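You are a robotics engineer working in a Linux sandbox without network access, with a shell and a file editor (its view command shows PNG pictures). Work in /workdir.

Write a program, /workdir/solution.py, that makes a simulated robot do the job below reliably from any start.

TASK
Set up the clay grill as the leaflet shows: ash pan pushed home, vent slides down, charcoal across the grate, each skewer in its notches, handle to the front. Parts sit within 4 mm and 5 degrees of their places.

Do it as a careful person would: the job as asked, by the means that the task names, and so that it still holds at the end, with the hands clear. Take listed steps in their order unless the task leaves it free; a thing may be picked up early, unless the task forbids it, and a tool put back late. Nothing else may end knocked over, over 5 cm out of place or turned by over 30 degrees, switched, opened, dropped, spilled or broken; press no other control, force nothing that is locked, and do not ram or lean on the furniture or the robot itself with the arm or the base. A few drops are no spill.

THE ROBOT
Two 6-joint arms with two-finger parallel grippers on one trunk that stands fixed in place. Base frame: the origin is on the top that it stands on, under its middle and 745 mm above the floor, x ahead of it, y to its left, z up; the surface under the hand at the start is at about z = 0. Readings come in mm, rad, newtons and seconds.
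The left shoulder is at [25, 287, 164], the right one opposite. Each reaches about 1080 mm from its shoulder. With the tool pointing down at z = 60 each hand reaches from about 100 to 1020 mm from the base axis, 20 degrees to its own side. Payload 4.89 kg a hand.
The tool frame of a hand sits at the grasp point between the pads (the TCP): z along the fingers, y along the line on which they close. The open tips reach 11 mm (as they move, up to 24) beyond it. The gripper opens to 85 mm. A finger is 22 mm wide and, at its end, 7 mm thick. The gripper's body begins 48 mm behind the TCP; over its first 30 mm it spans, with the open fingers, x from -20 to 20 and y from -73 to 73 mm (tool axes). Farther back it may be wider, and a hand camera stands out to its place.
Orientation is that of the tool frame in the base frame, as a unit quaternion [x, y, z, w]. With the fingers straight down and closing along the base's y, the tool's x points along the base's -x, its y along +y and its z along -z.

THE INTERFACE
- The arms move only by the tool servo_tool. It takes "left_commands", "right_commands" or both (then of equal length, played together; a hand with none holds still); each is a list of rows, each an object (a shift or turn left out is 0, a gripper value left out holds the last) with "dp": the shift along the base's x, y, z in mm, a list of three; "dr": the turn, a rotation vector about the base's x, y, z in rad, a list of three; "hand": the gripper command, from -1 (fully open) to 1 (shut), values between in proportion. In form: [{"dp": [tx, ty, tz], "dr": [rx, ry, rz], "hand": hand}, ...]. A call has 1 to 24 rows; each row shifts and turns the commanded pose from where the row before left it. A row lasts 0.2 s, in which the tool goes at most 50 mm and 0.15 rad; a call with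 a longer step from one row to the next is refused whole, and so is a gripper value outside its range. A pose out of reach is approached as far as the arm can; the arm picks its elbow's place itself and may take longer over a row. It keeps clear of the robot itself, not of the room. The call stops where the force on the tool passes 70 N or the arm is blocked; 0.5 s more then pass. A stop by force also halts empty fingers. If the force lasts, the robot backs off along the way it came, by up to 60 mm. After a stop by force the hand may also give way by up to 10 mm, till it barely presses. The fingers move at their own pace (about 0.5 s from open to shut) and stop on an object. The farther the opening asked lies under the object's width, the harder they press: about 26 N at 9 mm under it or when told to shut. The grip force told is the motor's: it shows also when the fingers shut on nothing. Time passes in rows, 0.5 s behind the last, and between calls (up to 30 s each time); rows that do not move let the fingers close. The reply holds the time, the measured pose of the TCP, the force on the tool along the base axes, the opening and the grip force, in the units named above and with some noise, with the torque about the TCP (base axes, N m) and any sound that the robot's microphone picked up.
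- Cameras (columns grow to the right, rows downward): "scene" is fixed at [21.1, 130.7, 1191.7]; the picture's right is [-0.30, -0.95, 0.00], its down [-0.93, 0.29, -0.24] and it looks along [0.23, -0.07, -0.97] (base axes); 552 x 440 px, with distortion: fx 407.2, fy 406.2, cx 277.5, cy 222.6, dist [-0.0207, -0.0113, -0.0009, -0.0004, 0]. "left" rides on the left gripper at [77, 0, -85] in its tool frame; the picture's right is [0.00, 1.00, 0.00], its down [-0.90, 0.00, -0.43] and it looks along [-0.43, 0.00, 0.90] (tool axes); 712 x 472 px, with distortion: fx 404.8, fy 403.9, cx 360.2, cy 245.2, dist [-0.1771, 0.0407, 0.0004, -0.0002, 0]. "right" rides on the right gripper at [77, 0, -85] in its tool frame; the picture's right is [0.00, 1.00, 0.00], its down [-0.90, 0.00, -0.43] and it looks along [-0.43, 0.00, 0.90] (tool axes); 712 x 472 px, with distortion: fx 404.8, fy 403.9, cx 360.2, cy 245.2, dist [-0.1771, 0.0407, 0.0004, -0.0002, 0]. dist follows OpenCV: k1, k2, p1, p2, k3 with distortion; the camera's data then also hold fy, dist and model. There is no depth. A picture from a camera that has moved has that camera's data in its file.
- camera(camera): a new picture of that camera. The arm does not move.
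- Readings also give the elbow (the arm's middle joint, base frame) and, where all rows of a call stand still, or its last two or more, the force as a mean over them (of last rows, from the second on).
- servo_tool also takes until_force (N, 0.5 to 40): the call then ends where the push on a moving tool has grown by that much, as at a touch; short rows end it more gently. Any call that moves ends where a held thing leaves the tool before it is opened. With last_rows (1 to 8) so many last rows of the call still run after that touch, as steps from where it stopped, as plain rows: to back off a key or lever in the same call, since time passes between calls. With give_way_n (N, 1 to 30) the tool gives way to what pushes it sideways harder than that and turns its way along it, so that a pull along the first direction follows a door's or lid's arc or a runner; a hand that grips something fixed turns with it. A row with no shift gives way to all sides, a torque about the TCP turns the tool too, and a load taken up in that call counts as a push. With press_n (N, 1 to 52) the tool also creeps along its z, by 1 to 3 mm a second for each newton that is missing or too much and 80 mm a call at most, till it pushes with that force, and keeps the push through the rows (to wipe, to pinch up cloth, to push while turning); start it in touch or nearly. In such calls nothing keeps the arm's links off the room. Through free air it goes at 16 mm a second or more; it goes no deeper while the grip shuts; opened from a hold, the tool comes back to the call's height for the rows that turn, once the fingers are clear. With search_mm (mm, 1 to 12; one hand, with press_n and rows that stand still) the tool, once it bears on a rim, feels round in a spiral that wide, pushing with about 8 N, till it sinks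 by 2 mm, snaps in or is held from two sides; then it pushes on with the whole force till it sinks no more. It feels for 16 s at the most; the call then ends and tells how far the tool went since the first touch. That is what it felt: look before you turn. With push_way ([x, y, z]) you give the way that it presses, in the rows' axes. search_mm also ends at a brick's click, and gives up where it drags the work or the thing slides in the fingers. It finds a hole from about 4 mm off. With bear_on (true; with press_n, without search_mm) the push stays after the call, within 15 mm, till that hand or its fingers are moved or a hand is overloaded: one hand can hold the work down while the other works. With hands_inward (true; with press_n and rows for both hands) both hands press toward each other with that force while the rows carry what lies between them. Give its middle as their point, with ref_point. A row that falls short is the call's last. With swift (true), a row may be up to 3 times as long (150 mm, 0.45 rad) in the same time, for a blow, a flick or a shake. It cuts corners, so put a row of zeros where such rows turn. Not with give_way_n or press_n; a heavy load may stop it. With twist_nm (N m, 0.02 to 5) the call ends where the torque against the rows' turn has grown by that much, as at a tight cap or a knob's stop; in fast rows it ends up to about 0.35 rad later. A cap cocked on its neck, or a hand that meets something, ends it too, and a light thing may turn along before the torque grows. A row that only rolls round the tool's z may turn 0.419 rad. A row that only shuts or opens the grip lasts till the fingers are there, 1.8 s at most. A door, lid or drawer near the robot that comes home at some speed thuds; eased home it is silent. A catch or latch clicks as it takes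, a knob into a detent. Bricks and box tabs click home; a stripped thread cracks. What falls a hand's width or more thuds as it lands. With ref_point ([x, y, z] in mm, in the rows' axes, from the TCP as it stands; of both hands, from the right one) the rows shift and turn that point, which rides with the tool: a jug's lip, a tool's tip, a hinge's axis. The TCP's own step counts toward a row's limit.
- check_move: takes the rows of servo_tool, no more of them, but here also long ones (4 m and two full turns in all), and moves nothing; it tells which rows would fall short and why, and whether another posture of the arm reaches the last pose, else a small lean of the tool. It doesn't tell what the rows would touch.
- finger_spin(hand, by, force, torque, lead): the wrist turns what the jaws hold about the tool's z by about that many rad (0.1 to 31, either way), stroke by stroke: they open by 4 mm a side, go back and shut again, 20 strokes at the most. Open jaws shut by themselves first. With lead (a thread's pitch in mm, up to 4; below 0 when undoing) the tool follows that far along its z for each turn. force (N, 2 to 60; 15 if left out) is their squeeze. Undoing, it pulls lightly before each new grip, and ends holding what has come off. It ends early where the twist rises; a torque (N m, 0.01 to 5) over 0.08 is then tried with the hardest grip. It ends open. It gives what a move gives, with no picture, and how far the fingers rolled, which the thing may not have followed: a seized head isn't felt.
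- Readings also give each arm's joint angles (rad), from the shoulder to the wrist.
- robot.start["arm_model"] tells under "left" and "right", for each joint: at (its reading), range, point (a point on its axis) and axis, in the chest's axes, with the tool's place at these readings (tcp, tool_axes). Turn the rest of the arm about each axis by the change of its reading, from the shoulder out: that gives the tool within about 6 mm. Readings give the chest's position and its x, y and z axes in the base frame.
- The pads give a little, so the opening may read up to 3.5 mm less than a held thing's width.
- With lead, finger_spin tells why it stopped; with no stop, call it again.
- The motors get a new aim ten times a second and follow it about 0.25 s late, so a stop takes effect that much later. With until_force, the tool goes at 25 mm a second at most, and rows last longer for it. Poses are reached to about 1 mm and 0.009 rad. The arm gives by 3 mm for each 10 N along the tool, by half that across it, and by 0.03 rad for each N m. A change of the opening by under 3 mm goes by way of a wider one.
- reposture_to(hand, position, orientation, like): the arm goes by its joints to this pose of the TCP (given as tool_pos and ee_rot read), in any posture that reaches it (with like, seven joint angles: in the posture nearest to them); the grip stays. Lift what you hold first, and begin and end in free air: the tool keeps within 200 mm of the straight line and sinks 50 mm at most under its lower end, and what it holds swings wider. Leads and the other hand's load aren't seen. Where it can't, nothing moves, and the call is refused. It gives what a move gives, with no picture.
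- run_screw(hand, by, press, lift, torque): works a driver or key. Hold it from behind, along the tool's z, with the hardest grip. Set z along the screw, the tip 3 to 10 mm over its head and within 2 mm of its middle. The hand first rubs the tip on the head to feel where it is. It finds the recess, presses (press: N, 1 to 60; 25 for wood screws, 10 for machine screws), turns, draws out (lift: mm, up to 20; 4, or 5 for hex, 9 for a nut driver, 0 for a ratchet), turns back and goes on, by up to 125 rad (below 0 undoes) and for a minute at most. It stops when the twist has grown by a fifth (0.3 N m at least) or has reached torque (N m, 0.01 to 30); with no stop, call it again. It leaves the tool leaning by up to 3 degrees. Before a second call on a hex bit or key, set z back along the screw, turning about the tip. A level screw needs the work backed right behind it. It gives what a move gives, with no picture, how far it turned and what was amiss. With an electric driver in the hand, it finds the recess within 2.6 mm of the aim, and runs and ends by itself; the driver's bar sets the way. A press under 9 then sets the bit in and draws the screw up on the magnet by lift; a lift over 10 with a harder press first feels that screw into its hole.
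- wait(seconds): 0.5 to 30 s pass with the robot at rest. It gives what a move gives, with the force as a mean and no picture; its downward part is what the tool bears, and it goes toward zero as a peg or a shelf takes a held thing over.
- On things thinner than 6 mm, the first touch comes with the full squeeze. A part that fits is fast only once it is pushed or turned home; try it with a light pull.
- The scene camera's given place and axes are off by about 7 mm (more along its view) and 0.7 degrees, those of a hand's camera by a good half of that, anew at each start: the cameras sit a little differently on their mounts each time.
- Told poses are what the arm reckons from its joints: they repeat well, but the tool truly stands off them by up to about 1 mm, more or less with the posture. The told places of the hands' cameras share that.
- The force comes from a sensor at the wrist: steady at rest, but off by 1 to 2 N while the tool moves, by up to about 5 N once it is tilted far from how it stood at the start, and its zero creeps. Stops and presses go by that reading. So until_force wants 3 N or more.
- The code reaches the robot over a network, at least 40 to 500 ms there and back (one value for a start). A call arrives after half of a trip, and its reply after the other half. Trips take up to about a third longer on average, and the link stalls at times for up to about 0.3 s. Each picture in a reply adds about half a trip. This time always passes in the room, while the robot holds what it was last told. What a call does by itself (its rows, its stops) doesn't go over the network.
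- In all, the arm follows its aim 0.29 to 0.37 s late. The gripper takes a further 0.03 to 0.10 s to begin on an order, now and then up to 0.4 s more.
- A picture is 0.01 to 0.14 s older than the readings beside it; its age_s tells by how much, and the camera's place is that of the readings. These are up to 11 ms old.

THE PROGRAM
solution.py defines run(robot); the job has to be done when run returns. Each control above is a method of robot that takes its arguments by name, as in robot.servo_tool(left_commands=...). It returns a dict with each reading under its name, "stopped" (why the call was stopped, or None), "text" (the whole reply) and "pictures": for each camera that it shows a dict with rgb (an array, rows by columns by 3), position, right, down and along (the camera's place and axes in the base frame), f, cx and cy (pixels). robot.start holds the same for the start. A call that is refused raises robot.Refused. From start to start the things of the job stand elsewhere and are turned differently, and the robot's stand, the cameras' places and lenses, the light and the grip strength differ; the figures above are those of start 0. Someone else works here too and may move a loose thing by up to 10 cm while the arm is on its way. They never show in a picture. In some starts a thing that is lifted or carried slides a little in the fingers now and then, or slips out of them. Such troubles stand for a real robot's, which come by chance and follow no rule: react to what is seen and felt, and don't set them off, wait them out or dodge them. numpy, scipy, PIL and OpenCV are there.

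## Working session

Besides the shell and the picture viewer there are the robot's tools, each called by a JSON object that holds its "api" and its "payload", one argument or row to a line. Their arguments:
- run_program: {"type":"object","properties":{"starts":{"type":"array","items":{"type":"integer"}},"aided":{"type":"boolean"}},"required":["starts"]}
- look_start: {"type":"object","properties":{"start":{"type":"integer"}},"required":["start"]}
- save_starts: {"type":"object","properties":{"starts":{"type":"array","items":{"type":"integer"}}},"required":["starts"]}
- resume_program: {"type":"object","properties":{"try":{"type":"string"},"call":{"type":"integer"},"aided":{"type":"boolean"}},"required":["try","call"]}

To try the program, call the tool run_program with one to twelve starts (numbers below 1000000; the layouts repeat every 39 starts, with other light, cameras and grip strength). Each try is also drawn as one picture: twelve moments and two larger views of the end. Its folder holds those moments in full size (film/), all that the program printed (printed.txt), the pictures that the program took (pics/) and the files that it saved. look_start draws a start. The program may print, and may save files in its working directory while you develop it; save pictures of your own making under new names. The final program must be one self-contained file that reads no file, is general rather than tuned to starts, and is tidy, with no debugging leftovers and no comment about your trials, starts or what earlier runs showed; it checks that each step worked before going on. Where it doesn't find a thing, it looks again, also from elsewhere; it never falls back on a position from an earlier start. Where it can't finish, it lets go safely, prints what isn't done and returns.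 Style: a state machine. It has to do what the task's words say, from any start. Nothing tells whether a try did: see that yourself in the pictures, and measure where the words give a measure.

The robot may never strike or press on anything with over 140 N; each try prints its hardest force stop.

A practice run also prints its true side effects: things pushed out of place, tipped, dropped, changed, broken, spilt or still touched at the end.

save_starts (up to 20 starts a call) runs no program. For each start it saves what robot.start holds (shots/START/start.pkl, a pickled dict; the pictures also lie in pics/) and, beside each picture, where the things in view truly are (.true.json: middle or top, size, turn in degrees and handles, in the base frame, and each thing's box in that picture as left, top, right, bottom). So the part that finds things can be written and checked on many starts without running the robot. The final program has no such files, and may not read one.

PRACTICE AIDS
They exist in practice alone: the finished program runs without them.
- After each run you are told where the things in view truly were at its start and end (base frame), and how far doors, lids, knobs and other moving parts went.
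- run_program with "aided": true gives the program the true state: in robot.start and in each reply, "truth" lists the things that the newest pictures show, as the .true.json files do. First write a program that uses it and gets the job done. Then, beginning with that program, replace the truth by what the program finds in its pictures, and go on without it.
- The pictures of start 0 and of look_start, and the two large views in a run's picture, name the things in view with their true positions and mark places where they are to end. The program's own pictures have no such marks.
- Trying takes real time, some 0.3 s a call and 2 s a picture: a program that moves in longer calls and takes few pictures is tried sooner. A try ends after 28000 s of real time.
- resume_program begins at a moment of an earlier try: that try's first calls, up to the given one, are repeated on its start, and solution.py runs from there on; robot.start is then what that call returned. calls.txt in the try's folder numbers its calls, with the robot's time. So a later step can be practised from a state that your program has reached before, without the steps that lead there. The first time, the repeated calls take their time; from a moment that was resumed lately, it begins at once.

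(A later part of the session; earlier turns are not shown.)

```bash
cd /workdir; cat dev/src/40_hand.py dev/src/60_workshop.py
```

```text
# ------------------------------------------------------------------------------ moving a hand

MARGIN = 18.0


class Setback(Exception):
    """A step has not gone as planned; the job may still go on."""


class Hand:
    """One arm with its gripper and its camera."""

    def __init__(self, robot, name):
        self.robot, self.name = robot, name
        self.arm = Linkage(robot.start, name)
        self.mount = Placed(None, CAMERA_MOUNT)
        self.load, self.held_gap = None, 0.0
        self.read(robot.start)
        self.aim = self.pose

    def read(self, reply):
        self.pose = shift(*reply[self.name + "_tool_pos"])
        self.pose[:3, :3] = Rotation.from_quat(reply[self.name + "_ee_rot"]).as_matrix()
        self.joints = joint_angles(reply, self.name)
        self.gap = reply[self.name + "_finger_gap"]
        self.squeeze = reply[self.name + "_grasp_force"]

    def send(self, rows, **options):
        reply = self.robot.servo_tool(**{self.name + "_commands": rows}, **options)
        self.read(reply)
        return reply["stopped"]

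    def follow(self, path, step=40.0, spin=0.12, **options):
        """Goes through the poses. Returns why it stopped short of the last, or None."""
        poses = [self.aim]
        for goal in path:
            start = poses[-1]
            distance, angle = apart(start, goal)
            count = max(1, math.ceil(distance / step), math.ceil(angle / spin))
            poses += [between(start, goal, (i + 1) / count) for i in range(count)]
        for first in range(0, len(poses) - 1, 24):
            part = poses[first:first + 25]
            steps = [difference(*pair) for pair in zip(part, part[1:])]
            stop = self.send([{"dp": dp.tolist(), "dr": dr.tolist()} for dp, dr in steps], **options)
            distance, angle = apart(self.pose, part[-1])
            if stop or distance > 6 or angle > 0.06:
                self.aim = self.pose
                return stop or "the arm fell short"
            self.aim = part[-1]
        return None

    def move(self, path, **options):
        """Goes through the poses, where nothing should be in the way."""
        stop = self.follow(path, **options)
        if stop:
            raise Setback(f"the {self.name} hand stopped on its way: {stop}")
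        step, spin = difference(self.aim, self.pose)
        aim = turn(spin * (np.abs(spin) > 0.009), 1) @ self.aim
        aim[:3, 3] = self.aim[:3, 3] + step * (np.abs(step) > 1.0)
        self.aim = aim

    def feel_to(self, path, step, target):
        """Goes through the poses slowly, and no farther than to a touch."""
        stop = self.follow(path, step=step, until_force=7)
        if stop and apart(self.pose, path[-1])[0] > 3:
            raise Setback(f"the {self.name} hand stopped before {target}: {stop}")

    def set_gap(self, gap):
        self.send([{"hand": float(np.clip(1 - 2 * gap / FULL_GAP, -1, 1))}])

    def pinch(self, width):
        """Closes the fingers on soft food, just so far that they hold it without a dent."""
        for gap in width - np.arange(0.8, 3.4, 0.5):
            self.set_gap(gap + 6)
            self.set_gap(gap)
            if self.squeeze > 2.4:
                break

    def is_at(self, joints):
        return np.abs(joints - self.joints).max() < 0.1

    def holds(self):
        """Whether the fingers press on something between them."""
        return self.gap > 1 and self.squeeze > 0.6

    def balls(self, joints):
        hand = moved_balls(self.arm.tool(joints), bulk_of(hand_balls(FULL_GAP)))
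        return np.vstack(self.arm.balls(joints) + [hand])


class Space:
    """What an arm has to keep clear of: the things in the room, the other arm and itself."""

    def __init__(self, arm, solid, other, gaps, load=None):
        self.arm, self.solid, self.other, self.load = arm, solid, other, load
        self.hand = np.vstack([hand_balls(gap) for gap in gaps])

    def clearance(self, tool):
        """The free room in mm at a tool pose. The robot won't come as near to itself as to things."""
        joints = self.arm.solve(tool)
        if joints is None:
            return -math.inf
        shoulder, upper, fore, wrist = self.arm.balls(joints)
        hand = moved_balls(tool, self.hand)
        bulk, links, root = bulk_of(hand), np.r_[upper, fore, wrist], np.r_[shoulder, upper]
        own = [ball_gap(bulk, upper) - 38, ball_gap(bulk, shoulder) - 20, ball_gap(wrist, root) - 36]
        if self.other is not None:
            own.append(ball_gap(np.r_[links, bulk], self.other) - 45)
            root = np.r_[root, self.other]
        free = [2 * min(own) + 2, 400 * self.arm.slack(joints), self.solid.gap(hand), self.solid.gap(links) - 10]
        if self.load is not None:
            load = moved_balls(tool, self.load)
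            free += [self.solid.gap(load), ball_gap(load, root) - 5]
        return min(free)

    def least(self, poses, floor=0.0):
        """The least free room at some tool poses; it stops at the first that is under a floor."""
        room = math.inf
        for pose in poses:
            room = min(room, self.clearance(pose))
            if room < floor:
                break
        return room

    def passes(self, path, margin):
        """Whether the arm can follow the poses in one posture, and with that much room."""
        joints = [self.arm.solve(pose) for pose in path]
        if any(angles is None for angles in joints) or np.abs(np.diff(joints, axis=0)).max() > 0.7:
            return False
        return self.least(path[::-4] + path, margin) >= margin

    def route(self, start, end):
        """A clear way between two tool poses, as a list of legs, or None."""
        return self.low_route(start, end) or self.winding_route(start, end)

    def low_route(self, start, end):
        """The lowest clear way that goes up, round the arm's column and down."""
        base = self.arm.base
        tight = [min(self.clearance(pose) - 1, 6) for pose in (start, end)]
        for rise, radius in itertools.product((None, 0, 25, 60, 110, 180), (0, 340, 420)):
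            height = -math.inf if rise is None else max(start[2, 3], end[2, 3]) + rise
            ends = [raised(pose, base, height, radius) for pose in (start, end)]
            legs = [straight(start, ends[0]), straight(ends[1], end)]
            if not all(len(leg) == 1 or self.passes(leg, room) for leg, room in zip(legs, tight)):
                continue
            for middle in swings(base, *ends):
                if self.passes(middle, MARGIN):
                    return [leg[1:] for leg in (legs[0], middle, legs[1]) if len(leg) > 1]
        return None

    def winding_route(self, start, end):
        """A way where two trees of joint moves meet, grown at random from its two ends."""
        ends = [self.arm.solve(pose) for pose in (start, end)]
        if any(joints is None for joints in ends):
            return None
        rooms = [min(self.clearance(pose) - 1, 6) for pose in (start, end)]

        def free(joints):
            need = min(MARGIN, *(room + 50 * stride(joints, own) for room, own in zip(rooms, ends)))
            return self.clearance(self.arm.tool(joints)) >= need

        def advance(tree, aim):
            way = min(tree, key=lambda way: stride(way[-1], aim))
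            steps = list(itertools.takewhile(free, joint_line(way[-1], aim)))
            tree += [way + [joints] for joints in steps[::-6]]
            return way + steps[-1:]

        random = np.random.default_rng(0)
        trees = [[ends[0]]], [[ends[1]]]
        for attempt in range(300):
            side, aim = attempt % 2, ends[0] + random.random() * (ends[1] - ends[0])
            aim += random.normal((0, -0.2, -0.1, -0.3, 0, 0), (0.5, 0.25, 0.35, 0.2, 0.2, 1.2))
            aim[3] = aim[1] + aim[2] + random.normal(0, 0.3)
            first = advance(trees[side], aim)
            second = advance(trees[1 - side], first[-1])
            if stride(first[-1], second[-1]) < 1e-6:
                way = (first + second[-2::-1])[::1 - 2 * side]
                legs = []
                while len(way) > 1:
                    skip = next((i for i in range(len(way) - 1, 1, -1)
                                 if all(map(free, joint_line(way[0], way[i])))), 1)
                    legs.append([self.arm.tool(joints) for joints in joint_line(way[0], way[skip])])
                    way = way[skip:]
                return legs + [[end]]
        return None


def stride(first, second):
    """How far apart two sets of joint angles are, with the wrist counting less."""
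    return float(np.linalg.norm((first - second) * (1, 1, 0.8, 0.45, 0.35, 0.3)))


def joint_line(start, end):
    return np.linspace(start, end, math.ceil(stride(start, end) / 0.033) + 1)[1:]


def raised(pose, base, height, radius):
    """A pose brought up to a height and out to a distance from the arm's column."""
    out = pose[:2, 3] - base[:2]
    out = unit(out) * max(0.0, radius - np.linalg.norm(out))
    return shift(*out, max(0.0, height - pose[2, 3])) @ pose


def straight(start, end, step=20.0):
    count = math.ceil(apart(start, end)[0] / step - 1e-6)
    return [start] + [between(start, end, (i + 1) / count) for i in range(count)]


def stepwise(poses, step):
    """Poses at most a step apart on the way through some others."""
    return poses[:1] + [pose for pair in zip(poses, poses[1:]) for pose in straight(*pair, step)[1:]]


def twist_of(tool):
    x, y, z, w = Rotation.from_matrix((tool @ DOWN)[:3, :3]).as_quat()
    return wrapped(2 * math.atan2(z, w))


def swings(base, start, end):
    """Ways round the arm's column, with the tool turning either way; a level load stays level."""
    polar = np.array([(math.hypot(*out[:2]), math.atan2(out[1], out[0]), out[2])
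                      for out in (start[:3, 3] - base, end[:3, 3] - base)])
    twists = twist_of(start), twist_of(end)
    leans = [turn(Z, -twist) @ pose for twist, pose in zip(twists, (start, end))]
    reach, heading, height = polar[1] - polar[0]
    length = math.hypot(reach, heading * polar[:, 0].max(), height)
    short = wrapped(twists[1] - twists[0])
    for spin in (short, short - math.copysign(2 * math.pi, short)):
        count = max(1, math.ceil(length / 28), math.ceil((abs(spin) + apart(*leans)[1]) / 0.115))
        path = []
        for share in np.linspace(0, 1, count + 1):
            far, way, high = polar[0] + share * (polar[1] - polar[0])
            pose = turn(Z, twists[0] + share * spin) @ between(*leans, share)
            pose[:3, 3] = base + (far * math.cos(way), far * math.sin(way), high)
            path.append(pose)
        yield path


# ------------------------------------------------------------------------------- the workshop

TABLE, MAST = box(1500, 1500, (-60, -3)), box(46, 46, (0, 175)) + box(18, 18, (0, 1200))
PARKS = [np.array([swing, -0.4, 1.6, 1.2, math.pi / 2, 0]) for swing in (-0.6, -1.1, -0.1, 0.3)]


class Workshop:
    """The table with what is known to stand on it, and the two hands, of which one works at a time."""

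    def __init__(self, robot):
        self.robot = robot
        self.hands = [Hand(robot, name) for name in ("left", "right")]
        self.things, self.seated = [], {}
        self.grill, self.leaflet = None, None
        self.extent = np.zeros((0, 2))
        self.unknown = box((330, 1500), 1500, (0, 280)) + box((200, 330), 1500, (0, 70))

    def other(self, hand):
        return self.hands[hand is self.hands[0]]

    def all(self, *shapes):
        return [thing for thing in self.things if thing.shape in shapes]

    def loose(self, *shapes):
        """The things of some shapes, or of all, that are neither the grill nor seated in it."""
        return [thing for thing in (self.all(*shapes) if shapes else self.things)
                if thing is not self.grill and thing not in self.seated.values()]

    def unseat(self, thing):
        self.seated = {name: other for name, other in self.seated.items() if other is not thing}

    def remove(self, thing):
        self.unseat(thing)
        self.things.remove(thing)

    def solid(self, *without):
        """The things that stand in the room, as far as they can hide others."""
        return union(thing.solid() for thing in self.things if thing.shape is not DISH and thing not in without)

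    def bed(self, *without):
        """All on which a part may come to lie."""
        return self.solid(self.leaflet, *without) + union(dish.solid() for dish in self.all(DISH))

    def room(self, *without):
        """All that a hand must not meet."""
        return TABLE + MAST + self.unknown + self.solid(*without) + union(dish.solid() for dish in self.all(DISH))

    def fence(self):
        """Bars the table to the left and right of the known things, and the room's corner behind it."""
        points = np.vstack([self.extent] + [thing.balls()[:, :2] for thing in self.things])
        self.extent = np.array([points.min(0), points.max(0)])
        right, left = self.extent[:, 1] + (-130, 100)
        back = self.leaflet.balls()[:, 0].max() - 30
        self.unknown = (box((330, 1500), (left, 1500), (0, 280)) + box((200, 330), (left, 1500), (0, 70))
                        + box((330, 1500), (-1500, right), (0, 100)) + box((200, 330), (-1500, right), (0, 70))
                        + box((back, 1500), (-1500, self.grill.pose[1, 3] - 420), (0, 1500)))

    def base(self, goal):
        """The frame in which a goal is given: the table's, the grill's, or that of the part which bears it."""
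        if not goal.name:
            return np.eye(4)
        pose, yaw = self.seated.get(goal.on, self.grill).pose, yaw_of(self.grill.pose)
        return standing(*pose[:2, 3], yaw + wrapped(2 * (yaw_of(pose) - yaw)) / 2)

    def covered(self, goal):
        """Whether a goal lies under the rim frame, where less of it shows and the frame's play blurs its place."""
        return "rim frame" in self.seated and goal.place[2, 3] < 100

    def in_slot(self, thing):
        return thing.shape in (PAN, SLIDE) and self.grill.solid().gap(thing.balls()) < -2

    def follow_grill(self, views, spread, cover=Solid(), far=0):
        """Fits the grill anew by its rim or the frame on it, and with it all that is seated in it.

        It is sought as far as given from its old place. Its height is fitted too, for the arms differ a little,
        but is not kept. Returns the support of the fit.
        """
        crown = self.seated.get("rim frame", self.grill)
        copy = Placed(crown.shape, crown.pose)
        ticks = range(-far, far + 1, 35)
        starts = [shift(x, y) @ crown.pose for x in ticks for y in ticks if far]
        near, wide = spread_of(spread, spread / 2, 0.7), spread_of(10, 7, 0.7)
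        fit = refit(views, copy, self.solid(crown) + cover, near, wide, starts)
        if fit.share > SURE:
            change = shift(z=crown.pose[2, 3] - copy.pose[2, 3]) @ copy.pose @ inverse(crown.pose)
            for thing in (self.grill, *self.seated.values()):
                thing.pose = change @ thing.pose
        return fit

    def ground(self, pose):
        """The height of what lies under a place: the dish's floor or the table."""
        point = np.array([[*pose[:2, 3], 2.0]])
        return 5.0 * any(dish.solid().distance(point)[0] < 0 for dish in self.all(DISH))

    def space(self, hand, other_joints=None):
        other = self.other(hand)
        other_balls = other.balls(other.joints if other_joints is None else other_joints)
        load = hand.load.balls() if hand.load else None
        return Space(hand.arm, self.room(), other_balls, [min(hand.gap, FULL_GAP)], load)

    def travel(self, hand, pose):
        """Takes a hand to a pose past the other arm as it stands. Returns whether there was a way."""
        space = self.space(hand)
        legs = space.route(hand.aim, pose) if space.clearance(pose) >= 1 else None
        for leg in legs or ():
            hand.move(leg)
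        return legs is not None

    def parks(self, hand, poses=()):
        """The joint angles at which a hand can wait while the other is at some poses, the best first."""
        for joints in PARKS:
            if Space(self.other(hand).arm, Solid(), hand.balls(joints), [FULL_GAP]).least(poses, 2) >= 2:
                yield joints

    def park(self, hand, joints):
        return hand.is_at(joints) or self.travel(hand, hand.arm.tool(joints))

    def retire(self, hand):
        return any(self.park(hand, joints) for joints in PARKS[:2])

    def reach(self, hand, pose, then=()):
        """Takes a hand to a pose, with the other arm clear of it and of the poses to follow.

        Returns whether there was a way.
        """
        other = self.other(hand)
        for joints in sorted(self.parks(other, [pose, *then]), key=other.is_at, reverse=True):
            if self.space(hand, joints).clearance(pose) < 1:
                continue
            parked = self.park(other, joints) or self.retire(hand) and self.park(other, joints)
            if parked and self.travel(hand, pose):
                return True
        return False

    def look(self, hand):
        picture = self.robot.camera(camera=hand.name)["pictures"][hand.name]
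        arms = union(each.arm.solid(each.joints) for each in self.hands) + MAST
        return View(picture, hand.pose[:3, 3], hand.mount, hand.gap, arms)

    def look_from(self, hand, poses):
        """A view from the first of some tool poses that a hand can reach, as a list of one or none."""
        for pose in poses:
            if self.space(hand, PARKS[1]).clearance(pose) > MARGIN and self.reach(hand, pose):
                return [self.look(hand)]
        return []

    def look_down(self, hand, x, y, height):
        """A view of the table from above a spot or, near the arm's column, from a little farther out."""
        spot = np.array([x, y, 0.0])
        out = unit(spot - hand.arm.base * (1, 1, 0))
        return self.look_from(hand, [station(spot + height * Z + far * out, spot, heading)
                                     for heading in (0, 0.8, -0.8) for far in (0, 50, 100, 150)])

    def look_at(self, hand, target, offset):
        """A view of a target from an offset, with the hand turned as little as may be."""
        now = math.atan2(-hand.aim[1, 0], -hand.aim[0, 0])
        headings = sorted(np.arange(8) * math.pi / 4, key=lambda way: abs(wrapped(way - now)))
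        return self.look_from(hand, [station(target + scale * np.asarray(offset), target, heading)
                                     for scale in (1, 1.3) for heading in headings])

    def look_near(self, target, offsets):
        """Such views by whichever hand can take them, the one that is nearer first."""
        views = []
        for offset in offsets:
            first, second = sorted(self.hands, key=lambda hand: math.dist(hand.pose[:3, 3], target))
            views += self.look_at(first, target, offset) or self.look_at(second, target, offset)
        return views

    def look_into(self, goal, ways):
        """Views of a goal's place, from the side that shows it best and turned from there by some angles."""
        offsets = [(self.grill.pose @ turn(Z, way))[:3, :3] @ goal.seen_from for way in ways]
        return self.look_near((self.base(goal) @ goal.place)[:3, 3], offsets)
```

```bash
cd /workdir; cat dev/src/10_geometry.py dev/src/20_shapes.py
```

```text
"""Sets up the clay grill as its leaflet shows.

The hand cameras survey the table, and each part is found by fitting its outline to the
pictures. A state machine then takes the leaflet's steps in order. For each part it plans a
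grip that clears the room, looks again, grips, measures the part in the hand, seats it by
touch and checks the result. Lengths are in mm, angles in rad and poses are 4 x 4 matrices.
"""
import functools
import itertools
import math
from collections import Counter, namedtuple

import cv2
import numpy as np
from scipy.linalg import block_diag, eigh
from scipy.ndimage import maximum_filter1d, uniform_filter1d
from scipy.optimize import linprog
from scipy.spatial.transform import Rotation

# ------------------------------------------------------------------------------- geometry

X, Y, Z = np.eye(3)
DEG = math.pi / 180
inverse = np.linalg.inv


def shift(x=0.0, y=0.0, z=0.0):
    pose = np.eye(4)
    pose[:3, 3] = x, y, z
    return pose


def turn(axis, angle):
    pose = np.eye(4)
    pose[:3, :3] = cv2.Rodrigues(np.asarray(axis, float) * angle)[0]
    return pose


def standing(x, y, yaw, z=0.0):
    return shift(x, y, z) @ turn(Z, yaw)


def nudge(step):
    """The pose for a step of three shifts and a rotation vector."""
    return shift(*step[:3]) @ turn(step[3:6], 1.0)


def moved(pose, points):
    return np.asarray(points, float) @ pose[:3, :3].T + pose[:3, 3]


def yaw_of(pose):
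    return math.atan2(pose[1, 0], pose[0, 0])


def wrapped(angle):
    return (angle + math.pi) % (2 * math.pi) - math.pi


def difference(start, end):
    """The shift and the rotation vector that lead from one pose to another, in base axes."""
    spin = Rotation.from_matrix(end[:3, :3] @ start[:3, :3].T).as_rotvec()
    return end[:3, 3] - start[:3, 3], spin


def apart(first, second):
    """The distance and the angle between two poses."""
    return tuple(float(np.linalg.norm(part)) for part in difference(first, second))


def between(start, end, share):
    step, spin = difference(start, end)
    pose = turn(spin, share) @ start
    pose[:3, 3] = start[:3, 3] + share * step
    return pose


def unit(vectors):
    return vectors / np.maximum(np.linalg.norm(vectors, axis=-1, keepdims=True), 1e-9)


def beads(start, end, radius, count):
    """Balls (x, y, z, radius) strung evenly along a line."""
    share = np.linspace(0, 1, count)[:, None]
    return np.c_[(1 - share) * start + share * end, np.full(count, float(radius))]


def moved_balls(pose, balls):
    return np.c_[moved(pose, balls[:, :3]), balls[:, 3]]


def ball_gap(first, second):
    """The least distance between two sets of balls."""
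    a, b = first[:, :3], second[:, :3]
    square = (a * a).sum(1)[:, None] + (b * b).sum(1) - 2 * a @ b.T
    return float((np.sqrt(square.clip(0)) - first[:, 3:] - second[:, 3]).min())


class Solid:
    """A union of boxes, each a pose and three half sizes."""

    def __init__(self, poses=(), halves=()):
        self.poses = np.array(poses, float).reshape(-1, 4, 4)
        self.halves = np.array(halves, float).reshape(-1, 3)

    def __add__(self, other):
        return Solid(np.r_[self.poses, other.poses], np.r_[self.halves, other.halves])

    def at(self, pose):
        return Solid(pose @ self.poses, self.halves)

    def grown(self, margin):
        return Solid(self.poses, self.halves + margin)

    def distances(self, points):
        """From each box to each point; below zero inside."""
        local = (points - self.poses[:, None, :3, 3]) @ self.poses[:, :3, :3]
        over = np.abs(local) - self.halves[:, None]
        return np.sqrt((over.clip(0) ** 2).sum(2)) + over.max(2).clip(None, 0)

    def distance(self, points):
        return self.distances(points).min(0, initial=np.inf)

    def near(self, balls, reach):
        """Those of the boxes that may be within a reach of a set of balls."""
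        low, high = (balls[:, :3] - balls[:, 3:]).min(0), (balls[:, :3] + balls[:, 3:]).max(0)
        extent = (np.abs(self.poses[:, :3, :3]) @ self.halves[:, :, None])[:, :, 0] + reach
        near = ((self.poses[:, :3, 3] + extent > low) & (self.poses[:, :3, 3] - extent < high)).all(1)
        return Solid(self.poses[near], self.halves[near])

    def gap(self, balls, enough=40.0):
        """The least distance to a set of balls, as far as it is under what is enough."""
        return float((self.near(balls, enough).distance(balls[:, :3]) - balls[:, 3]).min(initial=enough))

    def heights(self, points):
        """How high the solid stands at the spot of each point; zero beside it."""
        top = np.zeros(len(points))
        for pose, half in zip(self.poses, self.halves):
            origin = (points * (1, 1, 0) - pose[:3, 3]) @ pose[:3, :3]
            first, second = ((end - origin) / (pose[2, :3] + 1e-9) for end in (-half, half))
            low, high = np.minimum(first, second).max(1), np.maximum(first, second).min(1)
            top = np.maximum(top, high * (low < high))
        return top

    def crossed(self, eye, points, length=1.0):
        """Which lines from the eye to the points, times a length, pass through a box."""
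        rays = (points - eye).T
        hit = np.zeros(len(points), bool)
        for pose, half in zip(self.poses, self.halves):
            origin = (eye - pose[:3, 3]) @ pose[:3, :3]
            scale = 1 / (pose[:3, :3].T @ rays + 1e-9)
            first, second = (-half - origin)[:, None] * scale, (half - origin)[:, None] * scale
            enter = np.minimum(first, second).max(0).clip(0)
            hit |= enter < np.maximum(first, second).min(0).clip(None, length)
        return hit

    def skin(self, spacing):
        """Points all over the outside."""
        points = [np.zeros((0, 3))]
        for pose, half in zip(self.poses, self.halves):
            ticks = [np.linspace(-h, h, math.ceil(2 * h / spacing) + 1) for h in half]
            points.append(moved(pose, list(itertools.product(*ticks))))
        points = np.vstack(points)
        return points[self.distance(points) > -0.1]

    def edges(self):
        """The twelve edges of every box, as pairs of end points."""
        corners = np.array(list(itertools.product((-1, 1), repeat=3)))
        pairs = [(i, i + bit) for i in range(8) for bit in (1, 2, 4) if not i & bit]
        return [moved(pose, corners[list(pair)] * half)
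                for pose, half in zip(self.poses, self.halves) for pair in pairs]


def box(x, y, z):
    """A box from its three ranges; a single number stands for a range about zero."""
    spans = np.array([(-s, s) if np.isscalar(s) else sorted(s) for s in (x, y, z)], float)
    return Solid([shift(*spans.mean(1))], [(spans[:, 1] - spans[:, 0]) / 2])


def union(solids):
    return sum(solids, Solid())


def doubled(solid):
    """A solid together with its copy half a turn about z."""
    return solid + solid.at(turn(Z, math.pi))


def beam(start, end, half_width, half_depth=None, across=X):
    """A box laid along a line."""
    start, end = np.asarray(start, float), np.asarray(end, float)
    along = unit(end - start)
    side = np.cross(along, across)
    side = unit(side if np.linalg.norm(side) > 0.1 else np.cross(along, Y))
    pose = shift(*(start + end) / 2)
    pose[:3, :3] = np.c_[np.cross(side, along), side, along]
    return Solid([pose], [(half_width, half_depth or half_width, np.linalg.norm(end - start) / 2)])




# --------------------------------------------------------------------------- the things' shapes

# Ranges of brightness, redness and greenness, as logarithms and against the table's wood.
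TINTS = {
    "white": ((0.45, 9), (-0.8, -0.35), (-0.15, 0.1)),
    "paper": ((-0.2, 0.8), (-0.7, -0.3), (-0.15, 0.1)),
    "steel": ((-0.3, 0.8), (-0.8, -0.42), (-0.15, 0.1)),
    "iron": ((-0.7, -0.05), (-0.8, -0.33), (-0.15, 0.1)),
    "black": ((-9, -0.55), (-1.0, -0.22), (-0.2, 0.1)),
    "blue": ((-0.8, 0.5), (-9, -0.85), (-0.2, 0.1)),
    "green": ((-0.3, 9), (-0.6, 0.0), (0.19, 9)),
    "brown": ((-0.7, 0.3), (0.19, 9), (-0.3, 0.0)),
    "red": ((-9, 9), (0.1, 9), (-9, -0.2)),
    "wood": ((-0.55, 0.4), (-0.15, 0.15), (-0.08, 0.08)),
}
TINT_BLUR = np.array([0.2, 0.15, 0.08])


def loop(points):
    return list(zip(points, points[1:] + points[:1]))


def tops(solid):
    """The edges round the top faces of a solid's boxes."""
    return [edge for i, edge in enumerate(solid.edges()) if i % 12 in (3, 4, 7, 10)]


def marks(edges, spacing, weight=1.0, radius=0.0, outline_only=False):
    """Rows of point, direction, length stood for, weight, signed radius and the outline flag."""
    rows = []
    for start, end in np.array(edges, float).reshape(-1, 2, 3):
        length = np.linalg.norm(end - start)
        count = max(1, round(length / spacing) - 1)
        rows += [[*(start + (end - start) * (i + 1) / (count + 1)), *unit(end - start),
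                  length / (count + 1), weight, radius, outline_only] for i in range(count)]
    return np.array(rows).reshape(-1, 10)


def rod_marks(start, end, radius, spacing):
    return np.vstack([marks([(start, end)], spacing, radius=side * radius) for side in (-1, 1)])


def ball_marks(centre, radius):
    return np.array([[*centre, math.sin(a), math.cos(a), 0, 3, 1, side * radius, False]
                     for a in np.linspace(-1, 1, 9) for side in (-1, 1)])


class Shape:
    """A kind of thing: its bulk, the edges that pictures show of it and its look from above.

    The look is a height, the size of a chart's cell and a list of patches: tint, weight, boxes.
    """

    def __init__(self, name, solid, look, creases=(), outline=1.0, spacing=4.0, extra=(),
                 height=0.0, symmetry=1):
        self.name, self.solid, self.look, self.height = name, solid, look, height
        self.turns = [turn(Z, 2 * math.pi * i / symmetry) for i in range(symmetry)]
        rows = [marks(creases, spacing), *extra]
        if outline:
            rows.append(marks(solid.edges(), spacing, outline, outline_only=True))
        self.marks = np.vstack(rows)
        self.core = solid.grown(-0.4)
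        self.balls = np.pad(solid.skin(11.0), ((0, 0), (0, 1)))
        self.radius = np.linalg.norm(self.balls[:, :2], axis=1).max()

    def skin(self):
        """Like the balls, but so dense that a skewer's stick can't pass between them."""
        return np.pad(self.solid.skin(4.0), ((0, 0), (0, 1)))

    def edges_seen(self, eye):
        """The rows of the marks that an eye sees, with round things brought to their outline."""
        rows = self.marks.copy()
        aside = unit(np.cross(rows[:, 3:6], rows[:, :3] - eye))
        rows[:, :3] += rows[:, 8:9] * aside
        keep = (rows[:, 8] != 0) | ~self.core.crossed(eye, rows[:, :3])
        unsure = keep & (rows[:, 9] > 0)
        left, right = (self.solid.crossed(eye, rows[unsure, :3] + side * aside[unsure], 9.0)
                       for side in (-0.3, 0.3))
        keep[unsure] = left != right
        return rows[keep]


def ring(outer_x, outer_y, inner_x, inner_y, z):
    return doubled(box(outer_x, (inner_y, outer_y), z) + box((inner_x, outer_x), inner_y, z))


def make_grill():
    walls = ring(125, 67.5, 107, 49.5, (12, 115))
    inside = box(107, 49.5, (12, 26)) + doubled(box((77, 107), 49.5, (26, 58)))
    rails = doubled(union(box((125, 133), y, (26.5, top)) for y, top in ((20, 30), ((20, 30), 70), ((-30, -20), 70))))
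    rim = marks(tops(box(125, 67.5, (0, 115))), 4, outline_only=True)
    look = 115, 4, [("white", 0.7, ring(125, 67.5, 107, 49.5, 1)), ("black", 0.3, box(100, 42, 1))]
    return Shape("grill", walls + inside + rails, look, tops(box(106.6, 49.3, (0, 114))), outline=0,
                 extra=[rim], symmetry=2)


def make_leaflet():
    foot, top, back = (0, -96.5, 0), (0, 96.5, 265), (0, 96.5, 0)
    solid = beam(foot, top, 210, 1) + beam(foot, back, 210, 1) + beam(top, back, 210, 1)
    corners, beside = (box(x, (-96.5, -60), 1) + box(-x, (-96.5, -60), 1)
                       for x in np.array([(170, 210), (220, 250)]))
    look = 12, 5, [("paper", 0.6, box(210, (-96.5, -70), 1)), ("paper", 0.3, corners),
                   ("wood", 0.4, box(210, (-118, -104), 1)), ("wood", 0.3, beside)]
    sheet = loop([(-210, -96.5, 1.5), (210, -96.5, 1.5), (210, 94.5, 264), (-210, 94.5, 264)])
    borders = [((x, -96.5, 1.5), (x, 94.5, 264)) for x in (-199, 199)]
    return Shape("leaflet", solid, look, sheet + borders, outline=0, spacing=6)


def make_dish():
    solid = box(80, 90, (0, 5)) + ring(82.5, 92.5, 77, 87, (0, 11))
    sides = [edge for sign in (-1, 1) for edge in (((82.5 * sign, -78, 10), (82.5 * sign, 78, 10)),
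                                                  ((-68, 92.5 * sign, 10), (68, 92.5 * sign, 10)))]
    return Shape("dish", solid, (8, 4, [("blue", 1, box(80, 90, 1))]), sides, outline=0, symmetry=2)


def make_pan():
    tray, front = box(75, (-43, 72), (0, 16)), box(80, (-45.8, -42.8), (0, 30))
    tab = box(3.8, (-71.7, -45.8), (5, 27))
    walls = [box((72, 75), (-43, 72), (0, 16)), box((-75, -72), (-43, 72), (0, 16)),
             box(75, (69, 72), (0, 16)), box(75, (-43, 72), (0, 3))]
    rim = [edge for x, y in ((75, 72), (72, 69))
           for edge in loop([(-x, -43, 16), (-x, y, 16), (x, y, 16), (x, -43, 16)])[:3]]
    look = 16, 3, [("steel", 0.85, tray), ("black", 0.15, tab)]
    return Shape("ash pan", union(walls) + front + tab, look, rim + tops(front), outline=0.4, spacing=3)


def make_slide():
    plate, tab = box((-15, -12), 25, (0, 44)), box((-12, 15), 5, (0, 33))
    look = 36, 1.5, [("steel", 1, tab + box((-15.5, -11.5), 25, 1))]
    return Shape("vent slide", plate + tab, look, tops(plate + tab), outline=0.35, spacing=2)


def make_grate():
    plate, ribs = box(105, 48, (0, 6)), doubled(box((31, 35), 25, (6, 22)))
    slots = union(box((x - 2.6, x + 2.6), 33.5, (0, 6)) for x in (-88, -66, -44, -16, 0, 16, 44, 66, 88))
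    return Shape("grate", plate + ribs, (6, 3, [("iron", 1, plate)]), tops(slots), symmetry=2)


def make_log():
    solid = union(box(10.3, 42, 17.8).at(turn(Y, i * math.pi / 3)) for i in range(3))
    ends = [[(20.6 * math.cos(a), y, 20.6 * math.sin(a)) for a in np.arange(6) * math.pi / 3] for y in (-42, 42)]
    edges = marks([*loop(ends[0]), *loop(ends[1]), *zip(*ends)], 3, outline_only=True)
    look = 20, 3, [("black", 1, box(20, 42, 1))]
    return Shape("log", solid, look, outline=0, extra=[edges], height=17.8, symmetry=2)


def make_frame():
    plate = ring(129, 71.5, 107, 49.5, (12, 16))
    skirt = ring(129, 71.5, 126.5, 69, (0, 12))
    pockets = union(box((108, 127), (y - 9.6, y + 9.6), (16, 25)) for y in (-55, 55))
    look = 12, 3, [("black", 1, plate)]
    return Shape("rim frame", plate + skirt + doubled(pockets), look, symmetry=2)


def make_bar():
    ticks = -123, -72.7, -59.3, -6.7, 6.7, 59.3, 72.7, 123
    teeth = union(box(ticks[i:i + 2], 6, (9, 16)) for i in range(0, 8, 2))
    look = 16, 2, [("steel", 1, box(123, 6, 1))]
    return Shape("notched bar", box(123, 6, (0, 9)) + teeth, look, tops(teeth), outline=0.3,
                 spacing=2.5, symmetry=2)


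def make_skewer(name, tint, radius, beaded):
    food = box(radius, 39, radius)
    rows = [rod_marks((0, -105, 0), (0, -41, 0), 2, 3), rod_marks((0, 41, 0), (0, 64, 0), 2, 3),
            marks([((-2, -105, 0), (2, -105, 0))], 1)]
    if beaded:
        rows += [ball_marks((0, y, 0), radius) for y in (-26, 0, 26)]
        plan = union(box(*sizes, 1).at(shift(y=y)) for y in (-26, 0, 26) for sizes in ((12, 6), (7, 12)))
    else:
        rows += [marks([((-6, side * y, z), (6, side * y, z))], 2, radius=side * bend)
                 for side in (-1, 1) for y, z, bend in ((36.5, 8, 2.5), (13, 10, 0))]
        rows.append(rod_marks((0, -39, 0), (0, 39, 0), radius, 3))
        plan = food
    solid = food.grown([-1, 0, -1]) + box(2, (-105, 72), 2)
    return Shape(name + " skewer", solid, (radius + 4, 2, [(tint, 1, plan)]), outline=0, extra=rows,
                 height=radius)


GRILL, LEAFLET, DISH, PAN, SLIDE = make_grill(), make_leaflet(), make_dish(), make_pan(), make_slide()
GRATE, LOG, FRAME, BAR = make_grate(), make_log(), make_frame(), make_bar()
DUMPLING = make_skewer("dumpling", "white", 13, True)
LEEK = make_skewer("leek", "green", 11, False)
MEATBALL = make_skewer("meatball", "brown", 13, True)
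SKEWERS = DUMPLING, LEEK, MEATBALL
SEAL = np.array([41, -67.5, 79])
```

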